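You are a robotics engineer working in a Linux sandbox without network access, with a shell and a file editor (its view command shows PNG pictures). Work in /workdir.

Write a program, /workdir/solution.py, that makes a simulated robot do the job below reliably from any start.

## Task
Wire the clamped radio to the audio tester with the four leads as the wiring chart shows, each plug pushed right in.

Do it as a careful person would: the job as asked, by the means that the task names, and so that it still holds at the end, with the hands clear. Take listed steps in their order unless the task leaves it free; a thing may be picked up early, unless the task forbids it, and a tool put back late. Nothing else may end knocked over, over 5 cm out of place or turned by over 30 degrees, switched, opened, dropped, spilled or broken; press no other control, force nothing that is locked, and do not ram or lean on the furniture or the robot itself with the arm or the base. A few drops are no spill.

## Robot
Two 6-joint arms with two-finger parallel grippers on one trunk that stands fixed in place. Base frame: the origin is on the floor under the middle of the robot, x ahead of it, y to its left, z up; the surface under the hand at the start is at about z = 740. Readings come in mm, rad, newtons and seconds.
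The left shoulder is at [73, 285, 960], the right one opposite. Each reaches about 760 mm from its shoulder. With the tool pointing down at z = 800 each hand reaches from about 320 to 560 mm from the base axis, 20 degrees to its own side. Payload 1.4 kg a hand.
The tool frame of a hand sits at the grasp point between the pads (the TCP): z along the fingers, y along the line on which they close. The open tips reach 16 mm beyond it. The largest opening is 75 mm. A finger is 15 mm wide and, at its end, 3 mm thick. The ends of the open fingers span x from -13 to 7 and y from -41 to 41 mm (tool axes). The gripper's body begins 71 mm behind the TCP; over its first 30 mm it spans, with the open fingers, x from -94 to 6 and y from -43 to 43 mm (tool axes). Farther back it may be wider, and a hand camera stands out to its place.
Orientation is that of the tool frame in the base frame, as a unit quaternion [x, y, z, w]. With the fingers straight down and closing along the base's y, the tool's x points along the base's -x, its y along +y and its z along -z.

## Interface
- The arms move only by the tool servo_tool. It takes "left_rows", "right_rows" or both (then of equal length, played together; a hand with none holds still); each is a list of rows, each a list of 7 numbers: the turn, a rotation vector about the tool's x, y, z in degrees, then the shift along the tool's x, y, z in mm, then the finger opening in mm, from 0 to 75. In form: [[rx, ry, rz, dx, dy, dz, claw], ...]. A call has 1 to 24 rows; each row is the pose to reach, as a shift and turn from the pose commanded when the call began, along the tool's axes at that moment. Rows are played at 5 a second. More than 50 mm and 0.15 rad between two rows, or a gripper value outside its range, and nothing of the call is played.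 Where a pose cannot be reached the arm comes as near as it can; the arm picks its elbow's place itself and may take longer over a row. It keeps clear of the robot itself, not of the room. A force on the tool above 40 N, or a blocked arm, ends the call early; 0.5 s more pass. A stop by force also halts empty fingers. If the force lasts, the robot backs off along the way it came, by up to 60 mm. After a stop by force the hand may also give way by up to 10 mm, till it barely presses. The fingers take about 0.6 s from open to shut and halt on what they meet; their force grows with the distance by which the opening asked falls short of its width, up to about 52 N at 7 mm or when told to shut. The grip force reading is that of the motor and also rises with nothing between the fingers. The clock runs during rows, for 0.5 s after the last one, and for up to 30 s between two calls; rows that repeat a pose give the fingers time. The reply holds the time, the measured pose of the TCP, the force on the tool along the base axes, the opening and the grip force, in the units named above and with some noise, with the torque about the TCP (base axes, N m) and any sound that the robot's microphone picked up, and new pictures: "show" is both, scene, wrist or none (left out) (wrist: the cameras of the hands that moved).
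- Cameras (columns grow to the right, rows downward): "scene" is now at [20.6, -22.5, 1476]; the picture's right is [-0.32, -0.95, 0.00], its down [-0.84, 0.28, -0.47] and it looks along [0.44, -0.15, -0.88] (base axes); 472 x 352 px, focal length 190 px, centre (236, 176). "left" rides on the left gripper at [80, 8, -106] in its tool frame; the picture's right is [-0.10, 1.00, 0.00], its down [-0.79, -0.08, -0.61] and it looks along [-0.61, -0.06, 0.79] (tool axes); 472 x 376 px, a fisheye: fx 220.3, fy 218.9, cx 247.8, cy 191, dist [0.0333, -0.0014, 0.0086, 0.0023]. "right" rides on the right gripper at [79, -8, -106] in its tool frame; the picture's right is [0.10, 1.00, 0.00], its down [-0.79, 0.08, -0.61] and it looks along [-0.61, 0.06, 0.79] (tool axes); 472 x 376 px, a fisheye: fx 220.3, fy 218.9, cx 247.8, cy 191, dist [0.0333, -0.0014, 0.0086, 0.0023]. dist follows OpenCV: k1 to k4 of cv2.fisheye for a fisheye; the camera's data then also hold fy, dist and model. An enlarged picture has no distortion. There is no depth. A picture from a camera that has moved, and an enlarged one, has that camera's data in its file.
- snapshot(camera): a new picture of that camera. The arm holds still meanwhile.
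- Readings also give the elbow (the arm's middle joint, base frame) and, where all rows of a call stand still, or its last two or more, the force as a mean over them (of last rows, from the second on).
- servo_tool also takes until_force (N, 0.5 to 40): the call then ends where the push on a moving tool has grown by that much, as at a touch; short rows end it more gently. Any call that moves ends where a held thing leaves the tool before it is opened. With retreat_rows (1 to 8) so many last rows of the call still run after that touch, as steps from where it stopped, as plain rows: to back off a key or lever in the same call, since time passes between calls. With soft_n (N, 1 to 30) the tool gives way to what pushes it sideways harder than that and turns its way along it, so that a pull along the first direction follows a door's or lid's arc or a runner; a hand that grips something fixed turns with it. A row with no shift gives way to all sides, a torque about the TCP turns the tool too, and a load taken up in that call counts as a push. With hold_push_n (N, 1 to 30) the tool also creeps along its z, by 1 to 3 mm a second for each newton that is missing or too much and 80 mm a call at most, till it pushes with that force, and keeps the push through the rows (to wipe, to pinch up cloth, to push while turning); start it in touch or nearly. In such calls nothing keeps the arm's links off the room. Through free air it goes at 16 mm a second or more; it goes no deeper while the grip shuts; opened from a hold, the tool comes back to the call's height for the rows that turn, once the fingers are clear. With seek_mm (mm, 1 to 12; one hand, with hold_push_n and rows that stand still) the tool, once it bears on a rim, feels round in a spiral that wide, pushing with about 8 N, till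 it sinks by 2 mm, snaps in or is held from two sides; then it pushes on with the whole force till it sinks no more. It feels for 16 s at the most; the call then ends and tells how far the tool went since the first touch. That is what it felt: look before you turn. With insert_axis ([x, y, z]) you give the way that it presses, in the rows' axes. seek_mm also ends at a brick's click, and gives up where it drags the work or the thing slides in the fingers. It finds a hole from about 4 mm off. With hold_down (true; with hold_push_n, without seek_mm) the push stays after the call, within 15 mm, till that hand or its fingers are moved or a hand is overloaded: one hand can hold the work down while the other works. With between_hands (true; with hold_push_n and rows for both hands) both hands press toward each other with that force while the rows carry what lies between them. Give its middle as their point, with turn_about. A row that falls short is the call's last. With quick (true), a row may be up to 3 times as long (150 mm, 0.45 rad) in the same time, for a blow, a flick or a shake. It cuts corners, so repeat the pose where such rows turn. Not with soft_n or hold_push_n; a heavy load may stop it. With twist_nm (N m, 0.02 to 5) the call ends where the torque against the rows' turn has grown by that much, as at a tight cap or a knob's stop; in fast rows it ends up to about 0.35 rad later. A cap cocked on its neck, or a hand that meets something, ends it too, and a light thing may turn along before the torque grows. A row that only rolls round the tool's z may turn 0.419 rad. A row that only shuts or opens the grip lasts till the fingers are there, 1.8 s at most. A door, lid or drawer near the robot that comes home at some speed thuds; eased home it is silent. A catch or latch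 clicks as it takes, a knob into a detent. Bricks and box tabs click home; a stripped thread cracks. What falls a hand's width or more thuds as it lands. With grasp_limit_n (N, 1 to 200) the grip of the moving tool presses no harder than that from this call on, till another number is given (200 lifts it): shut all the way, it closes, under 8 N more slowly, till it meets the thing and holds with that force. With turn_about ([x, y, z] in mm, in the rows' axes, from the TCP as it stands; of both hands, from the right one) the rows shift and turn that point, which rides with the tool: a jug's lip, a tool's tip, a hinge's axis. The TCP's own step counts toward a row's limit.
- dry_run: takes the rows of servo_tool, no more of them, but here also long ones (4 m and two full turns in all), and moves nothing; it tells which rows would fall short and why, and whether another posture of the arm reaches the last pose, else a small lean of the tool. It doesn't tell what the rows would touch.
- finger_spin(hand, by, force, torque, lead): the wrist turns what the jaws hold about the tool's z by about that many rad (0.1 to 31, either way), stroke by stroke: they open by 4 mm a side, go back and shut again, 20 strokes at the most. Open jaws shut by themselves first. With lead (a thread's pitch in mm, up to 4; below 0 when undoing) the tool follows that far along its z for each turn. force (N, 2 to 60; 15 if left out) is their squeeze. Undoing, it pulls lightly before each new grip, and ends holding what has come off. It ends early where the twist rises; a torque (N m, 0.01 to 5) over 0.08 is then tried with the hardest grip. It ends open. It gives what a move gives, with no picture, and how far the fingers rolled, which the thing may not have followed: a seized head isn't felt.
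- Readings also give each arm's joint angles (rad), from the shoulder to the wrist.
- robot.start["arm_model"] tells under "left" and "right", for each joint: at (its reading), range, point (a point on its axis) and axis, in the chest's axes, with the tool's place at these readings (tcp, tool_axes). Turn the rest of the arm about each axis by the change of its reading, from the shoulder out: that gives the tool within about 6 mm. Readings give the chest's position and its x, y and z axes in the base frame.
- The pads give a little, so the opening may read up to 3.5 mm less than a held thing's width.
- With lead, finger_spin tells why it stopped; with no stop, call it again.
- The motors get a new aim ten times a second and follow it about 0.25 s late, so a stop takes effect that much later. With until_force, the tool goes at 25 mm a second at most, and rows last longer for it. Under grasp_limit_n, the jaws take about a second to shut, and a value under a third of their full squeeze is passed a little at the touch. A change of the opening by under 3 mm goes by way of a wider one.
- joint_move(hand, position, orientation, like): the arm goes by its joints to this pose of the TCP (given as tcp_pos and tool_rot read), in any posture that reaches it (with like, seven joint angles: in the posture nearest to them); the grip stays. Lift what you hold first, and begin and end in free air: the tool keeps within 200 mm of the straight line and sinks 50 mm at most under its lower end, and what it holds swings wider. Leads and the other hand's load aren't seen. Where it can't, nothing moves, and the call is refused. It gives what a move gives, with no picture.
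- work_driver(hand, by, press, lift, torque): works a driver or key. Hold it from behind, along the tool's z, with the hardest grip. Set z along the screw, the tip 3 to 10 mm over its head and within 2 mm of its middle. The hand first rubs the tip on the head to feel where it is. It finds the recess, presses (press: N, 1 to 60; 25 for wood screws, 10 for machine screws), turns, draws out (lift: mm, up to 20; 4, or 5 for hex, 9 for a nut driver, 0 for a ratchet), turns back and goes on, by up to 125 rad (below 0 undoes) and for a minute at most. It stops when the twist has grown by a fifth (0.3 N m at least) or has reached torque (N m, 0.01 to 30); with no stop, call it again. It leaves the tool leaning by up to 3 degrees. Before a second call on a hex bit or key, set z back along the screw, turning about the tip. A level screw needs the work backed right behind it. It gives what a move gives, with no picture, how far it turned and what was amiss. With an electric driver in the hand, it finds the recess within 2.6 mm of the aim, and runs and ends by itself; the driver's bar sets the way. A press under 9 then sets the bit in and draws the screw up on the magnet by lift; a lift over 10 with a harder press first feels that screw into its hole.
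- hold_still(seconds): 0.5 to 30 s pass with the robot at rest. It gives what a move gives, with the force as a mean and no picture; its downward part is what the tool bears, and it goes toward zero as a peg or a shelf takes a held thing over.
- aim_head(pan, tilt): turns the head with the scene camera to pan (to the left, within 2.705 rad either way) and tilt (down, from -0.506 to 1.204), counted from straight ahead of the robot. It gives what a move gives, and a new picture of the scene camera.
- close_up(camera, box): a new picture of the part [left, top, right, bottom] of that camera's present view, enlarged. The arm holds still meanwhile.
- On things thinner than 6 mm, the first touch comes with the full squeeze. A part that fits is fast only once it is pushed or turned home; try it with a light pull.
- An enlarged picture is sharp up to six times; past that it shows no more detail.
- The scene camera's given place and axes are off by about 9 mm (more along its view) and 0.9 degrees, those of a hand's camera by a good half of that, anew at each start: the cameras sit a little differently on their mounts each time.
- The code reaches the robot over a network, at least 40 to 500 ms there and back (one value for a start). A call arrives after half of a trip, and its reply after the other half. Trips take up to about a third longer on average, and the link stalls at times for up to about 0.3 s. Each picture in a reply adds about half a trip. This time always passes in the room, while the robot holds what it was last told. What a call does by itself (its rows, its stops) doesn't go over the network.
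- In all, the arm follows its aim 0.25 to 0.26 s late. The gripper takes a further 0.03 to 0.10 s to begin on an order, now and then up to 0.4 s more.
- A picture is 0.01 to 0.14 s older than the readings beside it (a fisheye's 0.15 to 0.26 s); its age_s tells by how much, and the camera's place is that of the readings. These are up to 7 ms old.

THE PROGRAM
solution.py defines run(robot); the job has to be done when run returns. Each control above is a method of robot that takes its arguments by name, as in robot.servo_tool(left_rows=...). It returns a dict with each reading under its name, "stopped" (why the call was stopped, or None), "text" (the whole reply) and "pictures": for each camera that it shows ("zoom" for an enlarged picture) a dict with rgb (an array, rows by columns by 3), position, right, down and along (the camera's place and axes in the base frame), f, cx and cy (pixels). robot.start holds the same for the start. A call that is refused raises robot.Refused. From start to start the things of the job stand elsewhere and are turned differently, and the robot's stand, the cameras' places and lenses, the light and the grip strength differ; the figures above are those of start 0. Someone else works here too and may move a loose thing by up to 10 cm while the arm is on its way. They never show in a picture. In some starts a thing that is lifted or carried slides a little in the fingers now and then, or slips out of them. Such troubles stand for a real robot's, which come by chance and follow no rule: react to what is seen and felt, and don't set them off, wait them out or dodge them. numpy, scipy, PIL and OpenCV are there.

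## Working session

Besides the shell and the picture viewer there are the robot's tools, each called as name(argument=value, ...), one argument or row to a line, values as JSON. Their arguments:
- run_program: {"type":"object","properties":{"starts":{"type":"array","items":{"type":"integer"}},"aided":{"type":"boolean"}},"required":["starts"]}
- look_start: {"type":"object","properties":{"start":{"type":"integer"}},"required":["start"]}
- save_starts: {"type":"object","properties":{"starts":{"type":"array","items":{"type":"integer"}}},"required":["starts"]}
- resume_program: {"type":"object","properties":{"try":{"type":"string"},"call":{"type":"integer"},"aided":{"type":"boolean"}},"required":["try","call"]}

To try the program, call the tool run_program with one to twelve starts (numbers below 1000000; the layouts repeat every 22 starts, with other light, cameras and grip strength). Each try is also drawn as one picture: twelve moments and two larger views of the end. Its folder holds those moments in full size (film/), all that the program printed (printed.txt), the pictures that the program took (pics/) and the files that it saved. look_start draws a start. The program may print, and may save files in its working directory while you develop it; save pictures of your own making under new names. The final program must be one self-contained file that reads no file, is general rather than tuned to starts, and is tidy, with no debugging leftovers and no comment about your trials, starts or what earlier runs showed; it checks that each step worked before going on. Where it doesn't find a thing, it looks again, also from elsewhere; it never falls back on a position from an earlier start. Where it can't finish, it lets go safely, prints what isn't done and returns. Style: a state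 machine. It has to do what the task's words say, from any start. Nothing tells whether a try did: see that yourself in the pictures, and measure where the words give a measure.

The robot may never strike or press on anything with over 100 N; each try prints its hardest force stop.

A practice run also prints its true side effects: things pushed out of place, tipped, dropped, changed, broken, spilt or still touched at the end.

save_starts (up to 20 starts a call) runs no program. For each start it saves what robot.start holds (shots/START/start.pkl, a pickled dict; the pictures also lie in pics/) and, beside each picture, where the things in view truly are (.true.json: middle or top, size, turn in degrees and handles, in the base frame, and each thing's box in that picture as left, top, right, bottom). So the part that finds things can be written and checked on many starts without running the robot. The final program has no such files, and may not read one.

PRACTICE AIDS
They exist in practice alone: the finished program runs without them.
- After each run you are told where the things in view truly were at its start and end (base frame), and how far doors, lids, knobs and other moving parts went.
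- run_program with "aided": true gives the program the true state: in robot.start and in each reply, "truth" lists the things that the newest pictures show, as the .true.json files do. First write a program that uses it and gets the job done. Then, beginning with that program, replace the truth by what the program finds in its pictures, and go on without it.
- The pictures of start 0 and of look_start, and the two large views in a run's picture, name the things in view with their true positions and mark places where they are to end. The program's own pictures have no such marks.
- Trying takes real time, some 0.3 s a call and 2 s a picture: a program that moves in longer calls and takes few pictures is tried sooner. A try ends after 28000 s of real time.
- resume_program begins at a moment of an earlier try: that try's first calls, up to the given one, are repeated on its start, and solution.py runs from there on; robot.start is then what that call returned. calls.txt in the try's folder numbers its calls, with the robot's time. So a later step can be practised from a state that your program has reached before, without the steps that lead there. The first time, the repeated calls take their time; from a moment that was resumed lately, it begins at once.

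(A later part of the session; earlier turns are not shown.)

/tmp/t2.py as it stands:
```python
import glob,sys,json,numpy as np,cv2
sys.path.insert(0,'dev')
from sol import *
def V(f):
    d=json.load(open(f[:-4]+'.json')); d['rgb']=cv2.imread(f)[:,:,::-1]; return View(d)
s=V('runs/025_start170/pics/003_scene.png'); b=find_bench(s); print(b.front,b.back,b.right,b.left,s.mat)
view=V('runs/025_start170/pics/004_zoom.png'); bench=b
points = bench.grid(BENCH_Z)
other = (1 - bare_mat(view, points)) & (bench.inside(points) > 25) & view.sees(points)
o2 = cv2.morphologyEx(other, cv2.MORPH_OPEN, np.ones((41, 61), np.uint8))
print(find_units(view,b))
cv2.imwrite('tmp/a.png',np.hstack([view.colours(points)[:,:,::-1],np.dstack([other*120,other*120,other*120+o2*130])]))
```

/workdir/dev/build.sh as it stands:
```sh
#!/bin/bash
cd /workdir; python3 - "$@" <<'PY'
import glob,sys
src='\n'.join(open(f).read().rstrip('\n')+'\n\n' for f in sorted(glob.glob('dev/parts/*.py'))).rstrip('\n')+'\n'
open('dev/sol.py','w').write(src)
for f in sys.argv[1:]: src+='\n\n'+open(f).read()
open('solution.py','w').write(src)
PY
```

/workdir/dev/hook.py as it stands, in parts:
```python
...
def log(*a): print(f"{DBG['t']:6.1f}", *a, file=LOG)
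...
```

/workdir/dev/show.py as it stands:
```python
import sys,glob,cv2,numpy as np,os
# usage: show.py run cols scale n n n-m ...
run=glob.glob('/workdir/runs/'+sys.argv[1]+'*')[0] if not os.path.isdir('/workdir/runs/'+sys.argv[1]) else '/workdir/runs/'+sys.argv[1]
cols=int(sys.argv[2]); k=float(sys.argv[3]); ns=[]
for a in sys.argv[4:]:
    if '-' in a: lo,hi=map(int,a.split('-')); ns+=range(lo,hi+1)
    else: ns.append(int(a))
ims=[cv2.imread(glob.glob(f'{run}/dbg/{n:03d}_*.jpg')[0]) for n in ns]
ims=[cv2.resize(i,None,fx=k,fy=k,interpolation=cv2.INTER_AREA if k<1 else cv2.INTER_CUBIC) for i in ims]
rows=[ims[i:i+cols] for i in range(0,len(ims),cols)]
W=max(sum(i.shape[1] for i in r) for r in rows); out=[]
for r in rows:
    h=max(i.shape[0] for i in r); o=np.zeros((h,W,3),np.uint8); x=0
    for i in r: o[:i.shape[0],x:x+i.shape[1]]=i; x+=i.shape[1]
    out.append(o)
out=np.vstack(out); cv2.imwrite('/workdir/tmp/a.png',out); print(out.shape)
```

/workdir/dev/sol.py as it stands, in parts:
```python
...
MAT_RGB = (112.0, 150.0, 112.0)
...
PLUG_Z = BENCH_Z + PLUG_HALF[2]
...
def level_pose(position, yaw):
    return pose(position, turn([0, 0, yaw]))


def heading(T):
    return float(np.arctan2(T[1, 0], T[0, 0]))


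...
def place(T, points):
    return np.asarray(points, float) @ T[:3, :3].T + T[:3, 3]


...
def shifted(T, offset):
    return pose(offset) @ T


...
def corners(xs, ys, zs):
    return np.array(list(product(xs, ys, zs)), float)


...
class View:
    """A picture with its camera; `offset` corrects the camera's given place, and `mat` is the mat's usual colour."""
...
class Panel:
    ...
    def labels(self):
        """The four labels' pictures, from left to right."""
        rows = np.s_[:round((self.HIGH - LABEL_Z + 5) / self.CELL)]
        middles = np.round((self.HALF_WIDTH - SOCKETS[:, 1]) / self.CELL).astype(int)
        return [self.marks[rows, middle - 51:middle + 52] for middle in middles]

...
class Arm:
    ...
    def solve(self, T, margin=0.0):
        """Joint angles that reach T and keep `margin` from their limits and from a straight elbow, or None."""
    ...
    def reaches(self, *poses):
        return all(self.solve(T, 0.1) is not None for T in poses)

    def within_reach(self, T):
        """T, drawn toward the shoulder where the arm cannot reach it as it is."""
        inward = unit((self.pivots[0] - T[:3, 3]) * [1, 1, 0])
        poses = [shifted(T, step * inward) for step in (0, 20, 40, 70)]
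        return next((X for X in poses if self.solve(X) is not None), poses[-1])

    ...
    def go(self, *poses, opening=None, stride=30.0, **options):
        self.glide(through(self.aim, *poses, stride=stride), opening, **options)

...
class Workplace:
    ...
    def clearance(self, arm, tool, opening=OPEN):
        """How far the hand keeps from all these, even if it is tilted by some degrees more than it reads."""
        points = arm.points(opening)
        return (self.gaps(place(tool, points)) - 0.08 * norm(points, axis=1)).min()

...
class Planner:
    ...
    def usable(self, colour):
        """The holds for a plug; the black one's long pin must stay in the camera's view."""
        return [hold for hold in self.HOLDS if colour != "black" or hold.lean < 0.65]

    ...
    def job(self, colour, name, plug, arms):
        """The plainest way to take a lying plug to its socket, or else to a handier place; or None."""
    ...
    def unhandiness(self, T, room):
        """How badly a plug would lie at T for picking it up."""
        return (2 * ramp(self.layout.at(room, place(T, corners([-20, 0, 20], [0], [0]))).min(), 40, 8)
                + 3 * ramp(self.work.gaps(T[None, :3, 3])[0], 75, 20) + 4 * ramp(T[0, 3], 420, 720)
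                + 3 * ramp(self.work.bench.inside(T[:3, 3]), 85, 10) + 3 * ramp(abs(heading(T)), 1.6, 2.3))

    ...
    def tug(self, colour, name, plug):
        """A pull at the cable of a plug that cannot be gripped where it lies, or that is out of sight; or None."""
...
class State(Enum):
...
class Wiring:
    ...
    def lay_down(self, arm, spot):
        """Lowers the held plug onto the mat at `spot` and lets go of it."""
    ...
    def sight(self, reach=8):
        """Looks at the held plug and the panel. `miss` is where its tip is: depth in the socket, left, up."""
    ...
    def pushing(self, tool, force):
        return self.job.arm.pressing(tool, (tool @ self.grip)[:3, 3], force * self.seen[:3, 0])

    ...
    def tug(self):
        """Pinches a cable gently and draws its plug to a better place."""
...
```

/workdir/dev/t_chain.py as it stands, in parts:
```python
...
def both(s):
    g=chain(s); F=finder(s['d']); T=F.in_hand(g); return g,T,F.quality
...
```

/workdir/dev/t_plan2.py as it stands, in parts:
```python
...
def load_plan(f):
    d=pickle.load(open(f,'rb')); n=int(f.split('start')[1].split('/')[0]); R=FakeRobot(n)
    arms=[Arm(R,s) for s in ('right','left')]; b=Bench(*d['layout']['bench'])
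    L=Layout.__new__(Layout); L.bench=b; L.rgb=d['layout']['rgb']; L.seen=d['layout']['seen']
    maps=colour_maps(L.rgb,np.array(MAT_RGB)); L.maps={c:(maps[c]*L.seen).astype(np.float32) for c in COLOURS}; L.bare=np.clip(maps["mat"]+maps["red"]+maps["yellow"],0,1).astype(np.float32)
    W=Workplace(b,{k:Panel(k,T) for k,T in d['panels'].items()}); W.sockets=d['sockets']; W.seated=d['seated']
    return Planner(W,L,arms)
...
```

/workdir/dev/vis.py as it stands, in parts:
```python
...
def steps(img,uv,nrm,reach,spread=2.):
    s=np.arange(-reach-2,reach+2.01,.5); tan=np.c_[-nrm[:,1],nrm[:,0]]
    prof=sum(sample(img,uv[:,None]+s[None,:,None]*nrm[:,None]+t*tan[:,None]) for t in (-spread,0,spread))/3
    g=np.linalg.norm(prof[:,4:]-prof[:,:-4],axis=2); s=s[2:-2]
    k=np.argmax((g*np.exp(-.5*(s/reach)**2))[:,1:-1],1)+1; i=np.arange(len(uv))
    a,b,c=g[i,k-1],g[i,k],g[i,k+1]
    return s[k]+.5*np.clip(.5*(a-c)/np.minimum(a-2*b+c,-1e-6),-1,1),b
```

```bash
cd /workdir; grep -n greenish dev/parts/*; grep -n "MAT_RGB" dev/parts/*; bash dev/brief.sh 025_start163; grep -n "" runs/025_start163/log.txt | sed -n '1,14p'; awk '/\[9[5-9]\]|\[1[0-3][0-9]\]|!!/' runs/025_start163/log.txt | cut -c1-210 | head -70
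```

```text
dev/parts/20_view.py:78:def greenish(rgb):
dev/parts/20_view.py:84:    green = greenish(rgb) & (rgb[..., 1] > 0.45 * usual[1])
dev/parts/00_head.py:20:MAT_RGB = (112.0, 150.0, 112.0)
dev/parts/20_view.py:6:    def __init__(self, picture, offset=(0, 0, 0), mat=MAT_RGB):
dev/parts/20_view.py:83:def mat_colour(rgb, usual=MAT_RGB):
dev/parts/20_view.py:94:    red = log[..., 0] - light + np.log(MAT_RGB[0] / MAT_RGB[1])
dev/parts/20_view.py:95:    blue = log[..., 2] - light + np.log(MAT_RGB[2] / MAT_RGB[1])
dev/parts/30_scene.py:98:        tile = np.clip(tile * np.array(MAT_RGB) / mat_colour(tile[worth > 0]), 0, 255)
dev/parts/30_scene.py:131:        maps = colour_maps(self.rgb, np.array(MAT_RGB))
== 025_start163
18.2 [6] white right -> tester lean 25 roll 0 at [ 393.9 -238.5] -90 |b~b~b h....E.P*. OK
65.6 [17] white right -> radio lean 35 roll -21 at [423.9  97.5] 66 |b~bbb shut 17.2 9.9 h.....E.P*. OK
115.7 [30] yellow right -> radio lean 35 roll 0 at [344.4  -0. ] 84 |bbbbb h.....E.P.*. OK
170.4 [45] yellow right -> tester lean 25 roll 0 at [ 359.4 -384. ] -90 |bbb h....E.P*. OK
215.0 [56] red right -> tester lean 25 roll 0 at [ 251.4 -430.5] -90 |bbb h....E.P*. OK
258.4 [67] red right -> radio lean 35 roll 0 at [284.4  85.5] 78 |bbbb h.......E.< h......E.P.< h.....E.P*. OK
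342.2 [98] black left -> radio lean 35 roll 0 at [476.4 270. ] 24 |b~bb~b h??~? !!carry the panel is not recognised
391.7 [108] black left -> radio lean 35 roll -14 at [500.4 214.5] 24 |~~~b~~~bb~~~b shut 16.2 6.5 h~??? !!carry the panel is not recognised
459.8 [117] black left -> radio lean 35 roll 0 at [350.4  97.5] -48 |bbbBB H !!carry the plug is not seen in the fingers
499.4 [124] black left -> radio lean 20 roll -7 at [342.9  93. ] -18 |bbB h??? !!carry the panel is not recognised
538.9 [132] black right -> radio lean 25 roll 0 at [360.9  91.5] -12 |bbBb h !!carry the plug sits too far back in the fingers
580.2 [138] tug black left [269.5  83.4] by [ 34.7 197. ] | shut 4.6 0.1 !!tug no cable is between the fingers
608.0 [140] black left -> radio lean 20 roll 0 at [353.4  81. ] 66 |~~b replanned (array([20.,  7.]), False) ~~~B~~~bb shut 19.8 10.8 !!grasp the fingers did not shut on the plug alone
659.2 [145] tug black left [294.1  62. ] by [ 34.7 197. ] | shut 3.3 5.4
698.4 [147] black left -> radio lean 30 roll 0 at [407.4 252. ] 42 |~~~b~~~bb shut 19.5 6.0 !!grasp the fingers did not shut on the plug alone
741.4 [151] black left -> radio lean 35 roll 0 at [335.4  85.5] -66 |bb~~~b h??~? !!carry the panel is not recognised
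793.8 [159] black right -> tester lean 25 roll 7 at [357.9  97.5] -36 |bbb h....E.P. [stop].* [stop].. OK
850.9 [173] black left -> radio RELAY lean 10 roll 0 back spot [290.4  96.5] 74 at [383.4 211.5] 114 |bbbb laid
889.2 [178] black right -> radio lean 30 roll 0 at [282.9 123. ] 114 |bbb h....E.P*. OK y1.0 b1.0 r1.0 w1.0 r1.0 b1.0 y1.0 w1.0
938.1 END seated 8 rounds 29 calls 684 pics 274 real 2065 cpu 241
1:   0.0 SURVEY
2:   5.8 LEARN
3:   9.7   [1] offset [ 2.1 -1.6  3.1]
4:  11.6   [2] learn radio 0 None guess [448.8  31.5 786.    0.    0.   -0. ]
5:  12.5   [3] learn radio 0 [450.6  55.2 801.6   2.4  -4.1  -0.5] guess [448.8  31.5 786.    0.    0.   -0. ]
6:  15.1   [4] learn tester 0 None guess [ 448.9 -220.6  786.     0.     0.    -0. ]
7:  16.0   [5] learn tester 0 [ 453.9 -204.2  798.5    0.6   -3.3   -0.2] guess [ 448.9 -220.6  786.     0.     0.    -0. ]
8:  18.2 READ_CHART
9:  18.2 [6] JOB white right -> tester cost 5.7 lean 25 roll 0 at [ 393.9 -238.5] -90 true 397 -246 747 yaw -95 tilt 90
10:  32.5   [7] bench  q 0.93 0.93 at [ 400.3 -239.5  747.3] -95 rel [  3.    1.3 -63.2   0.3   1.2  -4.6]  true 397 -246 747 yaw -95 tilt 90
11:  35.8   sway
12:  35.8   [8] bench  q 0.95 0.94 at [ 398.  -239.   748.2] -95 rel [ -1.6  -0.  -16.3   1.1   1.8  -0.4]  true 397 -246 747 yaw -95 tilt 90
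13:  38.6   sway
14:  38.6   [9] bench  q 0.95 0.94 at [ 396.8 -236.8  748.4] -95 rel [-1.9 -0.3  0.   1.1  1.8  0.1]  true 397 -246 747 yaw -95 tilt 90
 327.2   [95] miss [-4.5 -0.2 -0.3] tilt [ 0.4 -0.1 -0.2] true 422 103 785 yaw 0 tilt 92
 329.8   [96] miss [ 4.2 -0.4 -0.3] tilt [-0.4 -0.3  0.1] true 429 103 785 yaw 0 tilt 92
 333.5   [97] miss [10.9 -0.4 -0.4] tilt [ 0.   0.2 -0.1] true 437 103 785 yaw 0 tilt 92
 342.2 [98] JOB black left -> radio cost 46.2 lean 35 roll 0 at [476.4 270. ] 24 true 489 263 747 yaw 22 tilt 90
 354.2   [99] offset [ 1.1 -0.  -1.9]
 358.3   [100] bench  q 0.81 0.83 at [488.4 252.6 753.3] 23 rel [ -0.9 -18.1 -66.8  -2.4  -2.8  -0.6]  true 489 263 747 yaw 22 tilt 90
 361.5   [101] bench  q 0.89 0.90 at [481.6 250.9 754.9] 24 rel [ -8.1   4.1 -23.7  -2.8  -2.9   0.1]  true 489 263 747 yaw 22 tilt 90
 362.9   [102] bench  q 0.93 0.95 at [480.2 251.1 754.6] 24 rel [-1.9  2.7 -4.4 -3.2 -3.3 -0.3]  true 489 263 747 yaw 22 tilt 90
 365.5   [103] bench  q 0.93 0.96 at [480.1 252.7 754.9] 24 rel [-0.6  1.8 -1.6 -3.  -3.4 -0.2]  true 489 263 747 yaw 22 tilt 90
 372.6   [104] hand  q 0.79 0.79 at [331.9  79.1 823.8] 0 rel [-0.5 -0.  -1.4 -0.  -3.5 -0. ] [0.1 0.2] true 345 95 816 yaw 0 tilt 60
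 374.2   [105] sight NONE 0
 375.2   [106] sight NONE 0
 377.9   [107] sight NONE 0
 377.9 !! carry Interrupted the panel is not recognised
 391.7 [108] JOB black left -> radio cost 46.2 lean 35 roll -14 at [500.4 214.5] 24 true 512 207 747 yaw 22 tilt 90
 412.8   [109] bench  q 0.87 0.90 at [510.3 197.4 756.2] 24 rel [  0.2 -18.2 -56.8  -2.3  -4.1  -0.5]  true 512 207 747 yaw 22 tilt 90
 422.8   [110] bench  q 0.89 0.97 at [508.  195.2 754.9] 24 rel [ -2.4  -1.6 -19.7  -3.7  -4.8   0. ]  true 512 207 747 yaw 22 tilt 90
 424.2   [111] bench  q 0.99 0.99 at [505.2 195.  755.5] 24 rel [-3.5  0.5 -0.8 -3.3 -4.3 -0.2]  true 512 207 747 yaw 22 tilt 90
 433.2   [112] bench  q 0.98 0.99 at [504.7 194.6 756.8] 24 rel [-3.6  1.  -0.8 -2.9 -3.5 -0.3]  true 512 207 747 yaw 22 tilt 90
 441.2   [113] hand  q 0.81 0.81 at [330.5  74.9 824.9] 0 rel [ -5.6   0.2   0.9 -14.   -3.6   0.5] [-1.9  1.6] true 344 91 817 yaw 1 tilt 60
 444.4   [114] sight NONE 0
 445.4   [115] sight NONE 0
 446.4   [116] sight NONE 0
 446.4 !! carry Interrupted the panel is not recognised
 459.8 [117] JOB black left -> radio cost 46.9 lean 35 roll 0 at [350.4  97.5] -48 true 363 80 748 yaw -47 tilt 90
 471.9   [118] bench  q 0.69 0.86 at [358.7  71.1 760.7] -42 rel [ 25.9 -12.4 -49.6   3.2  -1.9   6. ]  true 363 80 748 yaw -47 tilt 90
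 474.1   [119] bench  q 0.64 0.73 at [354.   70.8 759.5] -41 rel [ -1.4  -4.1 -19.3   5.6  -2.9   1. ]  true 363 80 748 yaw -47 tilt 90
 475.6   [120] bench  q 0.69 0.82 at [342.9  77.6 766.9] -40 rel [-17.8  -3.8  -1.3   6.8  -3.3   1.1]  true 360 77 749 yaw -49 tilt 90
 477.2   [121] bench NONE q 0.59 0.66 at [338.   72.1 763.2] -57 rel [  1.7  -6.7 -19.2   9.6  -3.8 -15.4]  true 351 76 749 yaw -58 tilt 91
 478.5   [122] bench NONE q 0.52 0.66 at [328.   84.6 772.4] -41 rel [-16.1  -3.8   6.2   4.6  -3.7  -0.9]  true 352 76 748 yaw -59 tilt 90
 485.5   [123] hand NONE q 0.46 0.55 at [332.6  72.  820.7] -1 rel [ 2.6  0.4 -2.8 -0.  -4.1  0. ] [ 2.6 -3.6] true 348 86 806 yaw -3 tilt 60
 485.5 !! carry Interrupted the plug is not seen in the fingers
 499.4 [124] JOB black left -> radio cost 48.5 lean 20 roll -7 at [342.9  93. ] -18 true 353 81 749 yaw -19 tilt 91
 511.5   [125] bench  q 0.65 0.68 at [343.5  67.  757.6] -20 rel [  4.9 -25.4 -53.8   2.2   0.4  -2.2]  true 353 81 749 yaw -19 tilt 91
 513.8   [126] bench  q 0.66 0.69 at [340.3  66.  756.7] -19 rel [ -0.3  -3.2 -18.8   2.9  -3.    0.8]  true 353 81 749 yaw -19 tilt 91
 515.1   [127] bench NONE q 0.61 0.60 at [339.   67.1 754.7] -20 rel [-3.7  1.6 -2.1  2.4 -3.9 -0.5]  true 353 81 748 yaw -21 tilt 90
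 521.5   [128] hand  q 0.67 0.69 at [329.   71.1 824.6] -1 rel [-3.4 -0.   0.5 -7.  -2.8  0.1] [-1.3  0.6] true 343 85 818 yaw -2 tilt 73
 522.7   [129] sight NONE 0
 523.8   [130] sight NONE 0
 524.8   [131] sight NONE 0
 524.8 !! carry Interrupted the panel is not recognised
 538.9 [132] JOB black right -> radio cost 50.1 lean 25 roll 0 at [360.9  91.5] -12 true 368 81 750 yaw -11 tilt 90
 552.8   [133] bench  q 0.68 0.71 at [358.6  98.7 750.2] -9 rel [ -8.1  -0.2 -64.9   2.5  -2.6   3. ]  true 368 81 750 yaw -11 tilt 90
 555.2   [134] bench  q 0.70 0.69 at [356.3  98.3 753.8] -10 rel [ -4.6  -3.3 -13.9  18.8  -2.   -0.7]  true 368 81 750 yaw -11 tilt 90
 556.6   [135] bench NONE q 0.62 0.79 at [346.5 101.5 753.1] -24 rel [-12.2  -1.4  -3.   36.1  -0.1 -14.5]  true 366 82 749 yaw -11 tilt 90
 557.8   [136] bench  q 0.73 0.68 at [354.   98.4 754.4] -11 rel [-3.9 -1.8 -1.2 19.8 -2.  -0.4]  true 366 82 749 yaw -11 tilt 90
 564.2   [137] hand  q 0.53 0.46 at [331.9  78.8 831.1] 0 rel [-5.7  0.3  2.7 -0.  -1.9  0.1] [-1.8  3.9] true 343 67 824 yaw 0 tilt 68
 564.2 !! carry Interrupted the plug sits too far back in the fingers
 580.2 [138] JOB tug black left [269.5  83.4] by [ 34.7 197. ]
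 594.2   [139] cable [-25.  -24.7   0.    0.    0.   -0. ]
 601.8 !! tug Interrupted no cable is between the fingers
 653.6 !! grasp Interrupted the fingers did not shut on the plug alone
 734.8 !! grasp Interrupted the fingers did not shut on the plug alone
 780.2 !! carry Interrupted the panel is not recognised
```

```bash
cd /workdir; python3 dev/show.py 025_start163 3 0.9 104 105 106 107 3 99
```

```text
(850, 1275, 3)
```

View /workdir/tmp/a.png

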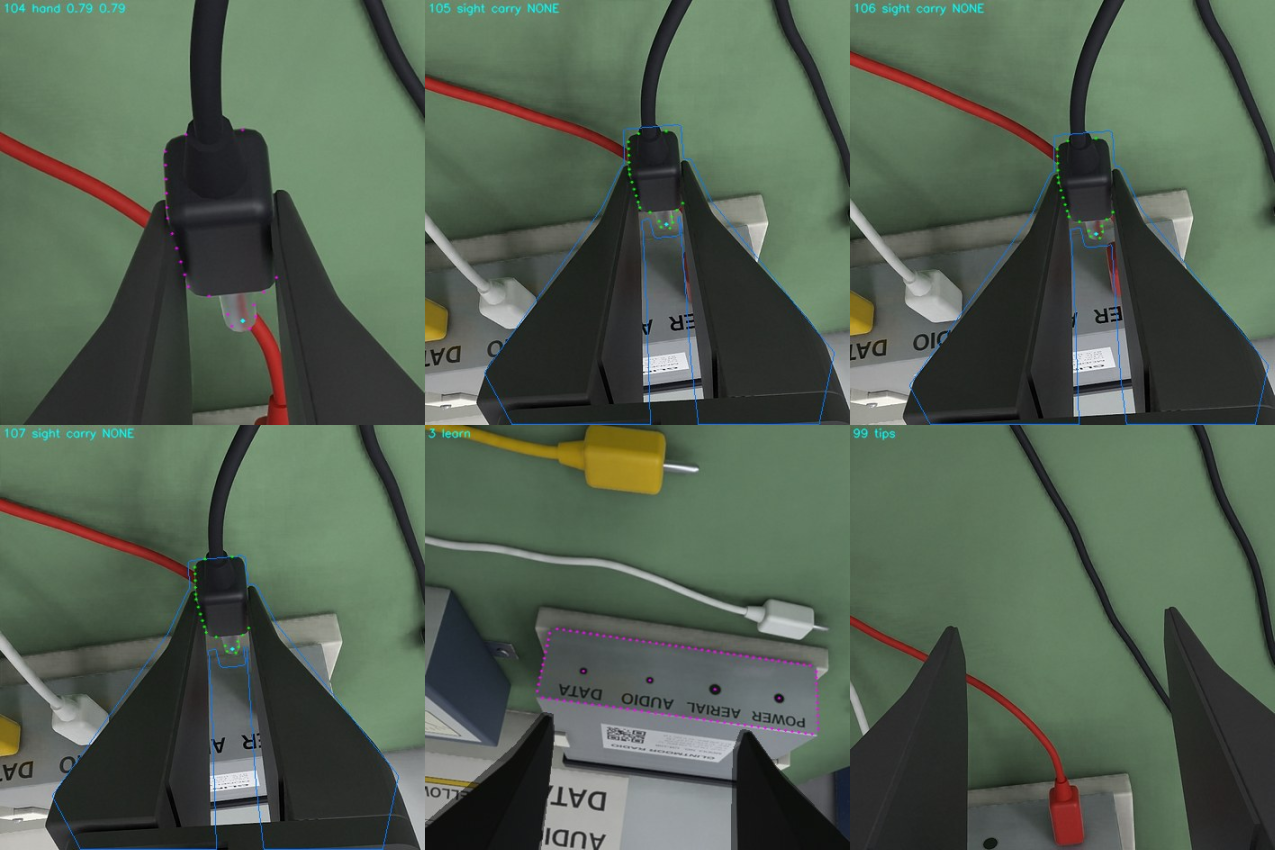

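```bash
cd /workdir; python3 dev/show.py 025_start163 4 0.68 117 118 119 120 121 122 123 127 134 135 137 139; awk '$1>=608 && $1<=740' runs/025_start163/log.txt | grep -v sway | cut -c1-200
```

```text
(963, 1372, 3)
 608.0 [140] JOB black left -> radio cost 51.6 lean 20 roll 0 at [353.4  81. ] 66 true 359 80 751 yaw 65 tilt 87
 629.1   [141] bench  q 0.82 0.87 at [356.1  50.1 753. ] 68 rel [-25.1 -10.8 -59.4  39.1   3.9   0.6]  true 331 40 747 yaw -19 tilt 90
 629.1   replanned (array([20.,  7.]), False)
 639.8   [142] bench NONE q 0.66 0.74 at [350.1  47.7 753.3] 68 rel [ -2.3   4.5 -17.5  39.3   5.5  -2.1]  true 331 40 747 yaw -19 tilt 90
 649.1   [143] bench  q 0.65 0.70 at [352.4  50.6 751.2] 68 rel [ 0.   4.5 -2.7 38.6  3.3 -1.8]  true 331 41 747 yaw -19 tilt 90
 650.2   [144] bench  q 0.69 0.73 at [351.7  50.3 753.2] 66 rel [-0.  -0.1  4.  43.6  5.  -3.9]  true 331 41 747 yaw -20 tilt 90
 652.5   shut 19.8 10.8
 653.6 !! grasp Interrupted the fingers did not shut on the plug alone
 653.6 RECOVER
 659.2 [145] JOB tug black left [294.1  62. ] by [ 34.7 197. ]
 659.2 TUG
 678.9   [146] cable [-6.5 -8.8  0.   0.   0.   0. ]
 682.0   stopped in row 6 (left hand): the force on the tool changed by as much as w
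 683.4   stopped in row 4 (left hand): the force on the tool changed by as much as w
 684.9   stopped in row 5 (left hand): the force on the tool changed by as much as w
 686.3   stopped in row 4 (left hand): the force on the tool changed by as much as w
 688.5   shut 3.3 5.4
 698.4 [147] JOB black left -> radio cost 51.6 lean 30 roll 0 at [407.4 252. ] 42 true 416 249 750 yaw 45 tilt 90
 720.8   [148] bench  q 0.81 0.92 at [418.9 235.1 752.4] 48 rel [ -2.6 -18.8 -60.1   2.7  -2.8   5.3]  true 416 249 750 yaw 45 tilt 90
 730.5   [149] bench  q 0.85 0.97 at [412.2 231.5 753.1] 47 rel [ -5.9   1.9 -19.4  29.9  -2.5  -0.4]  true 416 249 750 yaw 45 tilt 90
 732.0   [150] bench  q 0.95 0.99 at [411.2 231.6 752.7] 46 rel [ 1.2 -0.1  0.4 29.6 -2.9 -0. ]  true 416 249 750 yaw 45 tilt 90
 733.6   shut 19.5 6.0
 734.8 !! grasp Interrupted the fingers did not shut on the plug alone
 734.8 RECOVER
```

View /workdir/tmp/a.png

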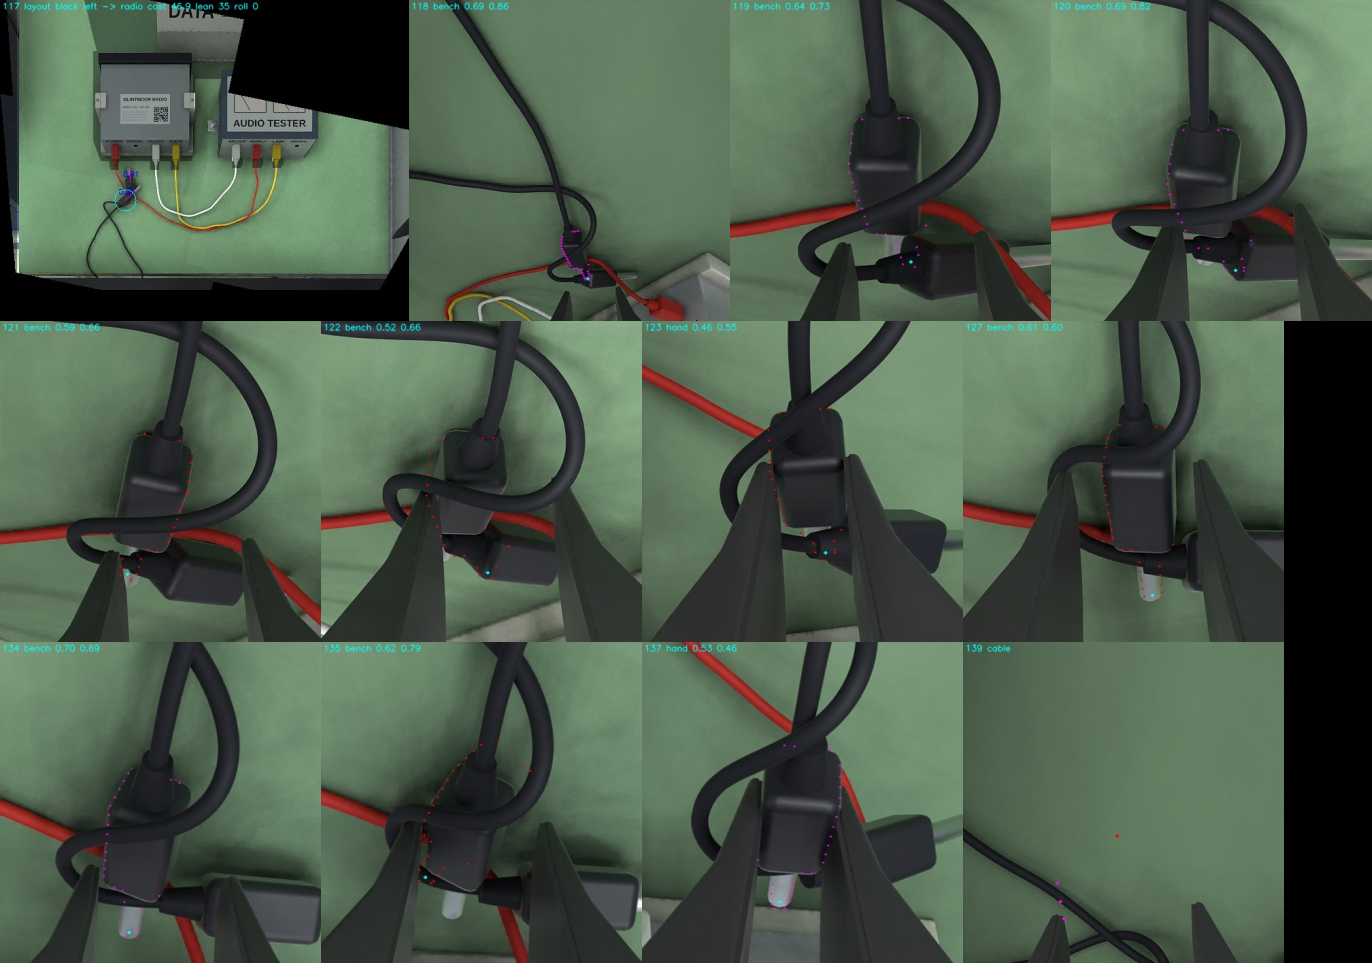

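```bash
cd /workdir; bash dev/brief.sh 025_start169 | tail -22 | cut -c1-200; python3 dev/show.py 025_start169 3 1.0 70 71 72 85 87 97; cat dev/t_tug.py dev/t_why.py
```

```text
20.3 [4] red right -> tester lean 30 roll 7 at [ 398.3 -348.6] -90 |bbb h...E.P*. OK
72.1 [14] red right -> radio lean 20 roll -21 at [389.3 167.4] 102 |~~bbb shut 17.5 13.0 h~.......E~.P*. OK
142.2 [28] white right -> tester lean 25 roll 0 at [ 294.8 -296.1] -90 |bbb h...E.P*. OK
194.7 [38] yellow right -> radio lean 35 roll 0 at [299.3  21.9] 72 |bbb h...E.P.*. OK
251.2 [49] white right -> radio lean 35 roll 0 at [359.3  60.9] 54 |~bbbb h...E.P*. OK
306.4 [60] yellow right -> tester lean 25 roll -7 at [ 225.8 -339.6] -96 |bbb h...E.P*. OK
356.9 [70] tug black left [510.  271.5] by [-187.9  -68.4] | shut 3.2 5.8
392.3 [73] black left -> radio lean 35 roll 0 at [416.3 206.4] 0 |bbb h~...E.P..*~. OK
457.8 [85] None |
468.4 [86] None |
478.6 [87] None |
488.9 [88] None |
499.3 [89] None |
510.3 [90] None |
520.7 [91] None |
531.2 [92] None |
542.0 [93] None |
551.8 [94] None |
562.6 [95] None |
572.4 [96] None |
582.0 [97] None |
582.0 END seated 7 rounds 21 calls 325 pics 164 real 1205 cpu 203
(899, 1812, 3)
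import sys; sys.path.insert(0,'/workdir/dev')
from t_plan2 import *
ims=[]
for a in sys.argv[1:]:
    r,n=a.split(':'); run=glob.glob('/workdir/runs/'+r+'*')[0]
    P=load_plan(f'{run}/dbg/{int(n):03d}_layout.pkl'); L=P.layout; last=[]
    st=L.strand
    def rec(*a,**k):
        r=st(*a,**k); last.append(r); return r
    L.strand=rec
    t=time.time(); j=P.choose(); print(a,tell(j),'%.1fs'%(time.time()-t))
    im=L.rgb.copy(); im[~L.seen]//=2
    if last:
        for p,x in zip(*last[-1][:2]):
            c=L.bench.cells(p).astype(int); im[c[1],c[0]]=(255,int(min(255,x/1.5)),0)
    pt=lambda T: tuple(int(x) for x in L.bench.cells(T[:3,3]))
    if isinstance(j,Tug): cv2.arrowedLine(im,pt(j.tool),pt(shifted(j.tool,j.pull)),(0,255,255),1)
    elif j: cv2.circle(im,pt(j.plug),16,(0,255,255),1)
    im=cv2.resize(im[:,:300],(375,535)); cv2.putText(im,a,(3,13),0,.5,(0,255,255),1); ims.append(im)
while len(ims)%4: ims.append(ims[0]*0)
cv2.imwrite('tmp/a.png',np.vstack([np.hstack(ims[k:k+4]) for k in range(0,len(ims),4)])[:,:,::-1])
import sys; sys.path.insert(0,'/workdir/dev')
from t_plan2 import *
np.set_printoptions(precision=1,suppress=True,linewidth=200)
r,n=sys.argv[1].split(':'); run=glob.glob('/workdir/runs/'+r+'*')[0]
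P=load_plan(f'{run}/dbg/{int(n):03d}_layout.pkl'); L=P.layout; W=P.work
print('face',W.face_x,[p.pose[:2,3] for p in W.panels.values()])
plugs=P.loose['black']; print([T[:2,3] for T in plugs])
plug=max(plugs,key=lambda T:T[0,3])
pts,al=L.strand('black',place(plug,[-10,0,0])); arm=P.arms[1]; room=L.room('black')
for a in range(45,330,30):
    k=np.abs(al-a).argmin(); c=cable_pose(pts,pts[k]); out=(c[:3,3]-arm.pivots[0])[:2]; about=np.pi*(c[:2,0]@out<0); s=''
    for askew,lean in product((0,.4,-.4),(0,.25)):
        p=c@pose([0,0,8.5],turn([0,0,about+askew])@leaning(lean)); ok=arm.reaches(p,shifted(p,[0,0,90]))
        s+=' | c%3.0f %s'%(W.clearance(arm,p,PINCH_OPEN), 'u%.2f'%arm.unsteadiness(p) if ok else 'unre ')
    print(a,pts[k][:2],'room %.0f'%L.at(room,pts[k])[0],s)
```

View /workdir/tmp/a.png

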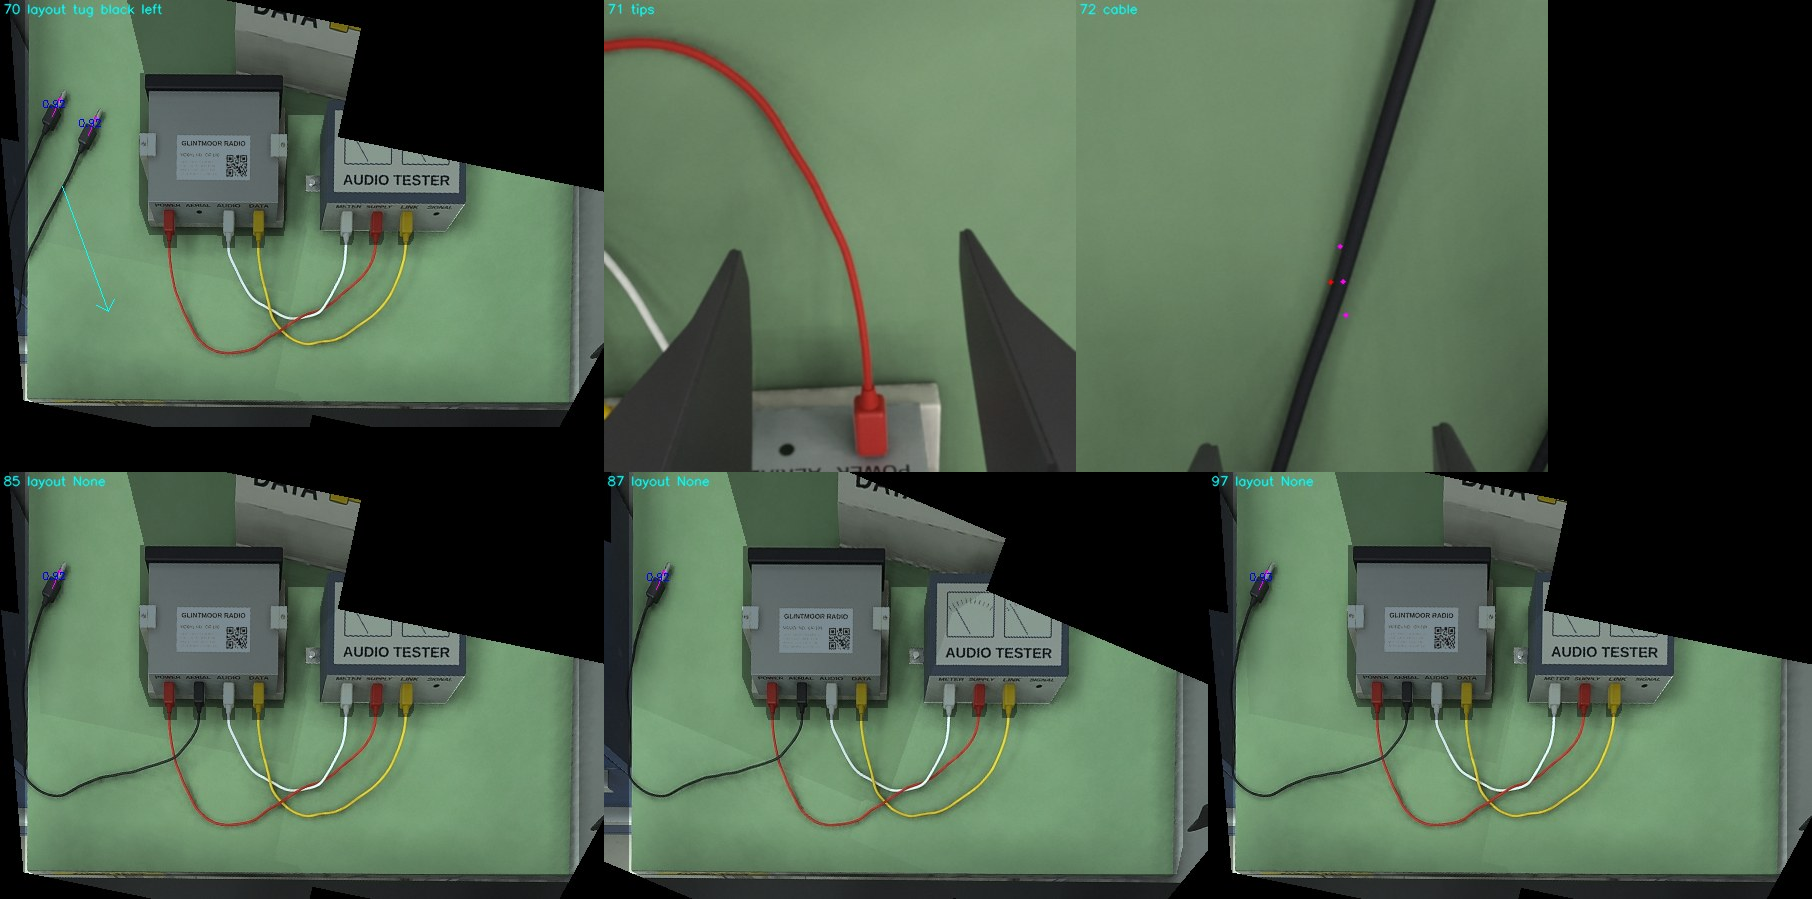

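```bash
cd /workdir; python3 dev/t_why.py 025_start169:85; cat dev/t_plan2.py; cat > /tmp/t3.py <<'EOF'
import sys; sys.path.insert(0,'/workdir/dev')
from t_plan2 import *
P=load_plan('runs/025_start169/dbg/085_layout.pkl'); W=P.work; b=W.bench; print(b.front,b.back,b.right,b.left)
plug=P.loose['black'][0]; arm=P.arms[1]; print(plug[:3,3],heading(plug))
for h in P.usable('black'):
    t=plug@h.pose
    if h.roll==0: print(np.degrees([h.lean,h.roll]).round(),h.backward,'clear %.0f'%W.clearance(arm,t),arm.reaches(t),arm.reaches(shifted(t,[0,0,80])),arm.solve(t) is not None)
EOF
python3 /tmp/t3.py; grep -h -i "cabinet" runs/025_start16*/*.txt shots/15/pics/*.true.json 2>/dev/null | head -3 | cut -c1-300; ls runs/025_start169 runs/025_start169/film | head -40
```

```text
face 445.7576470438965 [array([445.8,  41.8]), array([ 449.6, -210. ])]
[array([615.8, 287.4])]
45 [567.  308.9] room 71  | c-17 unre  | c-26 u0.00 | c-28 unre  | c-18 u0.00 | c-50 unre  | c-68 u0.00
75 [552.4 312.2] room 87  | c-18 unre  | c-28 u0.00 | c-30 unre  | c-21 u0.00 | c-51 unre  | c-69 u0.00
105 [552.4 312.2] room 87  | c-18 unre  | c-28 u0.00 | c-30 unre  | c-21 u0.00 | c-51 unre  | c-69 u0.00
135 [552.4 312.2] room 87  | c-18 unre  | c-28 u0.00 | c-30 unre  | c-21 u0.00 | c-51 unre  | c-69 u0.00
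165 [552.4 312.2] room 87  | c-18 unre  | c-28 u0.00 | c-30 unre  | c-21 u0.00 | c-51 unre  | c-69 u0.00
195 [552.4 312.2] room 87  | c-18 unre  | c-28 u0.00 | c-30 unre  | c-21 u0.00 | c-51 unre  | c-69 u0.00
225 [552.4 312.2] room 87  | c-18 unre  | c-28 u0.00 | c-30 unre  | c-21 u0.00 | c-51 unre  | c-69 u0.00
255 [552.4 312.2] room 87  | c-18 unre  | c-28 u0.00 | c-30 unre  | c-21 u0.00 | c-51 unre  | c-69 u0.00
285 [552.4 312.2] room 87  | c-18 unre  | c-28 u0.00 | c-30 unre  | c-21 u0.00 | c-51 unre  | c-69 u0.00
315 [552.4 312.2] room 87  | c-18 unre  | c-28 u0.00 | c-30 unre  | c-21 u0.00 | c-51 unre  | c-69 u0.00
import sys; sys.path.insert(0,'/workdir/dev')
from t_track import *
class FakeRobot:
    def __init__(s,n): s.start=pickle.load(open(f'/workdir/shots/{n%22}/start.pkl','rb'))
def load_plan(f):
    d=pickle.load(open(f,'rb')); n=int(f.split('start')[1].split('/')[0]); R=FakeRobot(n)
    arms=[Arm(R,s) for s in ('right','left')]; b=Bench(*d['layout']['bench'])
    L=Layout.__new__(Layout); L.bench=b; L.rgb=d['layout']['rgb']; L.seen=d['layout']['seen']
    maps=colour_maps(L.rgb,np.array(MAT_RGB)); L.maps={c:(maps[c]*L.seen).astype(np.float32) for c in COLOURS}; L.bare=np.clip(maps["mat"]+maps["red"]+maps["yellow"],0,1).astype(np.float32)
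    W=Workplace(b,{k:Panel(k,T) for k,T in d['panels'].items()}); W.sockets=d['sockets']; W.seated=d['seated']
    return Planner(W,L,arms)
def tell(j):
    if j is None: return 'None'
    s=f'{type(j).__name__} {j.cost:.1f} {j.colour} {j.unit} {j.arm.side} '
    if isinstance(j,Tug): return s+f'{j.tool[:2,3].round()} by {j.pull[:2].round()}'
    s+=f'at {j.plug[:2,3].round()} {np.degrees(heading(j.plug)):.0f} lean {np.degrees(j.hold.lean):.0f} roll {np.degrees(j.hold.roll):.0f}'+' back'*j.hold.backward
    return s+('' if j.spot is None else f' spot {j.spot[:2,3].round()} {np.degrees(heading(j.spot)):.0f}')
if __name__=='__main__':
    run=glob.glob('/workdir/runs/'+sys.argv[1]+'*')[0]
    for n in sys.argv[2:]:
        P=load_plan(f'{run}/dbg/{int(n):03d}_layout.pkl'); t=time.time(); j=P.choose()
        print(n,tell(j),'face %.0f'%P.work.face_x,'%.1fs'%(time.time()-t))
189.79078186291173 900.7907818629117 -499.62752011286597 325.37247988713403
[615.79 287.37 747.5 ] -0.4188790204786379
[35.  0.] False clear -44 True True True
[30.  0.] False clear -36 True True True
[25.  0.] False clear -34 True True True
[20.  0.] False clear -32 True True True
[10.  0.] False clear -21 False False False
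[0. 0.] False clear -12 False False False
[10.  0.] True clear -8 False False False
[0. 0.] True clear -25 False False False
{"time_s": 0.0, "things": [{"name": "black lead", "centre": [453.0, 332.0, 725.0], "corners": [[361.0, 396.0, 677.0], [340.0, 358.0, 701.0], [564.0, 244.0, 747.0], [592.0, 297.0, 748.0]], "top_z": 748.0, "box": [192, 124, 238, 238]}, {"name": "black plug", "centre": [621.0, 282.0, 748.0], "size": [1
{"time_s": 0.0, "things": [{"name": "black lead", "centre": [453.0, 332.0, 725.0], "corners": [[361.0, 396.0, 677.0], [340.0, 358.0, 701.0], [564.0, 244.0, 747.0], [592.0, 297.0, 748.0]], "top_z": 748.0, "box": [392, 157, 445, 224]}, {"name": "black plug", "centre": [621.0, 282.0, 748.0], "size": [1
{"time_s": 0.0, "things": [{"name": "black lead", "centre": [453.0, 332.0, 725.0], "corners": [[361.0, 396.0, 677.0], [340.0, 358.0, 701.0], [564.0, 244.0, 747.0], [592.0, 297.0, 748.0]], "top_z": 748.0, "box": [110, 141, 152, 213]}, {"name": "black plug", "centre": [621.0, 282.0, 748.0], "size": [1
runs/025_start169:
calls.txt
dbg
film
film.png
log.txt
pics
printed.txt
solution.py

runs/025_start169/film:
00_0s.png
01_21s.png
02_66s.png
03_101s.png
04_142s.png
05_186s.png
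06_281s.png
07_357s.png
08_479s.png
09_521s.png
10_572s.png
11_583s.png
```

```bash
cd /workdir; cp -r dev/parts dev/parts_025; cat > /tmp/e1.py <<'EOF'
import sys; sys.path.insert(0,'dev'); from sub import sub
sub('20_view',
('''def greenish(rgb):
    r, g, b = np.moveaxis(rgb.astype(np.float32), -1, 0)
    return (g > 1.1 * r) & (g > 1.1 * b) & (g > 40)


def mat_colour(rgb, usual=MAT_RGB):
    green = greenish(rgb) & (rgb[..., 1] > 0.45 * usual[1])
''','''def mat_colour(rgb, usual=MAT_RGB):
    """The mat's colour in a picture with a warm or a cool cast; the usual one where little of the mat shows."""
    r, g, b = np.moveaxis(np.log(rgb.astype(np.float32) + 4), -1, 0)
    green = (g - (r + b) / 2 > 0.13) & (np.abs(r - b) < 0.55) & (rgb[..., 1] > 0.45 * usual[1])
'''))
sub('30_scene',
('''    green = labels == np.bincount(labels[mat > 0], minlength=2).argmax()
''','''    green = labels == 1 + np.bincount(labels[mat > 0], minlength=2)[1:].argmax()
'''),
('''mat_colour(tile[worth > 0]), 0, 255)''','''mat_colour(tile[worth > 0], view.mat), 0, 255)'''))
sub('60_plan',
('''            step = self.tug(colour, name, plug) if self.remote(plug) else None
            if step is None and plug is not None and self.work.fumbles[colour, name] < 2:
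                step = self.job(colour, name, plug, self.arms)
            if step is None and not self.remote(plug):
                step = self.tug(colour, name, plug)
            if step is not None:
''','''            step = next(filter(None, self.steps(colour, name, plug)), None)
            if step is not None:
'''),
('''    def remote(self, plug):
''','''    def steps(self, colour, name, plug):
        """The ways to bring an end nearer to its socket, the best first; None for each that cannot be had."""
        anchor = self.work.anchor(colour)
        others = [anchor] if anchor is not None else [T[:3, 3] for T in self.loose[colour] if T is not plug]
        if plug is not None:
            strand = self.layout.strand(colour, place(plug, [-12, 0, 0]))
            if self.remote(plug):
                yield self.tug(colour, name, *strand, others)
            if self.work.fumbles[colour, name] < 2:
                yield self.job(colour, name, plug, self.arms)
            if not self.remote(plug):
                yield self.tug(colour, name, *strand, others)
        if others:
            points, along = self.layout.strand(colour, others[0])
            yield self.tug(colour, name, points, along.max(initial=0) - along, others)
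        else:
            yield self.tug(colour, name, *self.layout.strand(colour), others)

    def remote(self, plug):
'''),
('''    def tug(self, colour, name, plug):
        """A pull at the cable of a plug that cannot be gripped where it lies, or that is out of sight; or None."""
        anchor = self.work.anchor(colour)
        others = [anchor] if anchor is not None else [T[:3, 3] for T in self.loose[colour] if T is not plug]
        points, along = self.layout.strand(colour, next(iter(others), None) if plug is None else place(plug, [-12, 0, 0]))
        if not len(points):
            return None
        if plug is None and others:
            along = along.max() - along
        end = points[along.argmin()]
''','''    def tug(self, colour, name, points, along, others):
        """A pull at a strand of cable that draws its plug forward, or None.

        `along` counts from the end that leads to the plug; `others` is where the lead's other plug is, if known."""
        if not len(points):
            return None
        anchor, end = self.work.anchor(colour), points[along.argmin()]
'''),
('''    def relay_spot(self, colour, name, plug, giver, hold, pushing):
        """A free place on the mat where an arm can lay a plug down for one of the pushing holds, or None."""
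        bench, room, socket = self.work.bench, self.layout.room(None), self.work.socket(colour, name)[:3, 3]
        takers, anchor = [arm for arm in self.arms if pushing[arm]], self.work.anchor(colour)
        points = corners(np.arange(bench.front + 55, self.work.face_x - 50, 22),
                         np.arange(bench.right + 60, bench.left - 60, 25), [PLUG_Z])
        if anchor is not None:
            points = points[norm(points - anchor, axis=1) < max(norm(plug[:3, 3] - anchor), norm(socket - anchor) + 20)]
        spots = [level_pose(point, yaw) for point in points for yaw in (0, 0.6, -0.6, 1.3, -1.3)
''','''    def places(self, colour, name, plug):
        """Points on the mat before the units to which a plug's cable reaches."""
        bench, anchor, socket = self.work.bench, self.work.anchor(colour), self.work.socket(colour, name)[:3, 3]
        points = corners(np.arange(bench.front + 55, self.work.face_x - 50, 22),
                         np.arange(bench.right + 60, bench.left - 60, 25), [PLUG_Z])
        if anchor is None:
            return points
        return points[norm(points - anchor, axis=1) < max(norm(plug[:3, 3] - anchor), norm(socket - anchor) + 20)]

    def spare_spot(self, colour, name, plug):
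        """A free place on the mat near a held plug, to lay it down."""
        room = self.layout.room(None)
        spots = [level_pose(point, heading(plug)) for point in self.places(colour, name, plug)
                 if point[0] < self.work.face_x - 85]
        return min(spots, key=lambda T: self.unhandiness(T, room) + norm((T - plug)[:2, 3]) / 70)

    def relay_spot(self, colour, name, plug, giver, hold, pushing):
        """A free place on the mat where an arm can lay a plug down for one of the pushing holds, or None."""
        room, socket = self.layout.room(None), self.work.socket(colour, name)[:3, 3]
        takers = [arm for arm in self.arms if pushing[arm]]
        spots = [level_pose(point, yaw) for point in self.places(colour, name, plug) for yaw in (0, 0.6, -0.6, 1.3, -1.3)
'''))
sub('70_machine',
('''        return View(self.robot.close_up(camera="scene", box=box)["pictures"]["zoom"], self.scene_offset)
''','''        return View(self.robot.close_up(camera="scene", box=box)["pictures"]["zoom"], self.scene_offset, self.scene.mat)
'''),
('''        """Brings the plug before its socket, and finds both."""''','''        """Brings the plug before its socket, and finds both; from higher up if the fingers hide too much of the panel."""'''),
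('''        for lift in (0, 14, -22):
            if lift:
                arm.go(shifted(arm.aim, [0, 0, lift]))
            if self.sight(24):
                return State.LINE_UP
''','''        before = arm.aim
        for offset, reach in self.VIEWPOINTS:
            if any(offset):
                arm.go(arm.within_reach(shifted(before, offset)))
            if self.sight(reach):
                return State.LINE_UP
'''),
('''    ROUNDS = 70
''','''    VIEWPOINTS = (((0, 0, 0), 24), ((0, 0, 45), 44), ((-15, 0, 20), 44), ((0, 25, 45), 44), ((0, -25, 45), 44))     # shift, reach
    ROUNDS = 70
'''),
('''                plug = arm.tool @ self.grip
                self.lay_down(arm, level_pose([min(plug[0, 3], self.work.face_x - 90), plug[1, 3], PLUG_Z], heading(plug)))
''','''                self.lay_down(arm, self.planner.spare_spot(*self.end, arm.tool @ self.grip))
'''))
EOF
python3 /tmp/e1.py; bash dev/build.sh dev/hook.py; python3 dev/t_tug.py 025_start169:85 025_start169:87 025_start169:73 025_start169:70; python3 /tmp/t2.py; grep -n "371\.\|372\.\|373\.\|374\." runs/025_start163/calls.txt | cut -c1-120
```

```text
025_start169:85 Tug 48.0 black tester left [320. 244.] by [-12. -69.] 2.0s
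025_start169:87 Tug 48.0 black tester left [322. 237.] by [-12. -69.] 1.9s
025_start169:73 Tug 42.0 black radio left [312. 237.] by [-12. -69.] 2.2s
025_start169:70 Tug 42.0 black radio left [494. 280.] by [-188.  -68.] 2.3s
253.0 970.0 -606.0 228.0 [130. 134.  94.]
[array([[  1.  ,   0.  ,   0.  , 518.5 ],
       [  0.  ,   1.  ,   0.  , -61.25],
       [  0.  ,   0.  ,   1.  , 786.  ],
       [  0.  ,   0.  ,   0.  ,   1.  ]]), array([[   1. ,    0. ,    0. ,  515.5],
       [   0. ,    1. ,    0. , -330.5],
       [   0. ,    0. ,    1. ,  786. ],
       [   0. ,    0. ,    0. ,    1. ]])]
296:296 372.6 s servo_tool
297:297 372.6 s close_up
298:298 374.2 s servo_tool
299:299 374.2 s close_up
```

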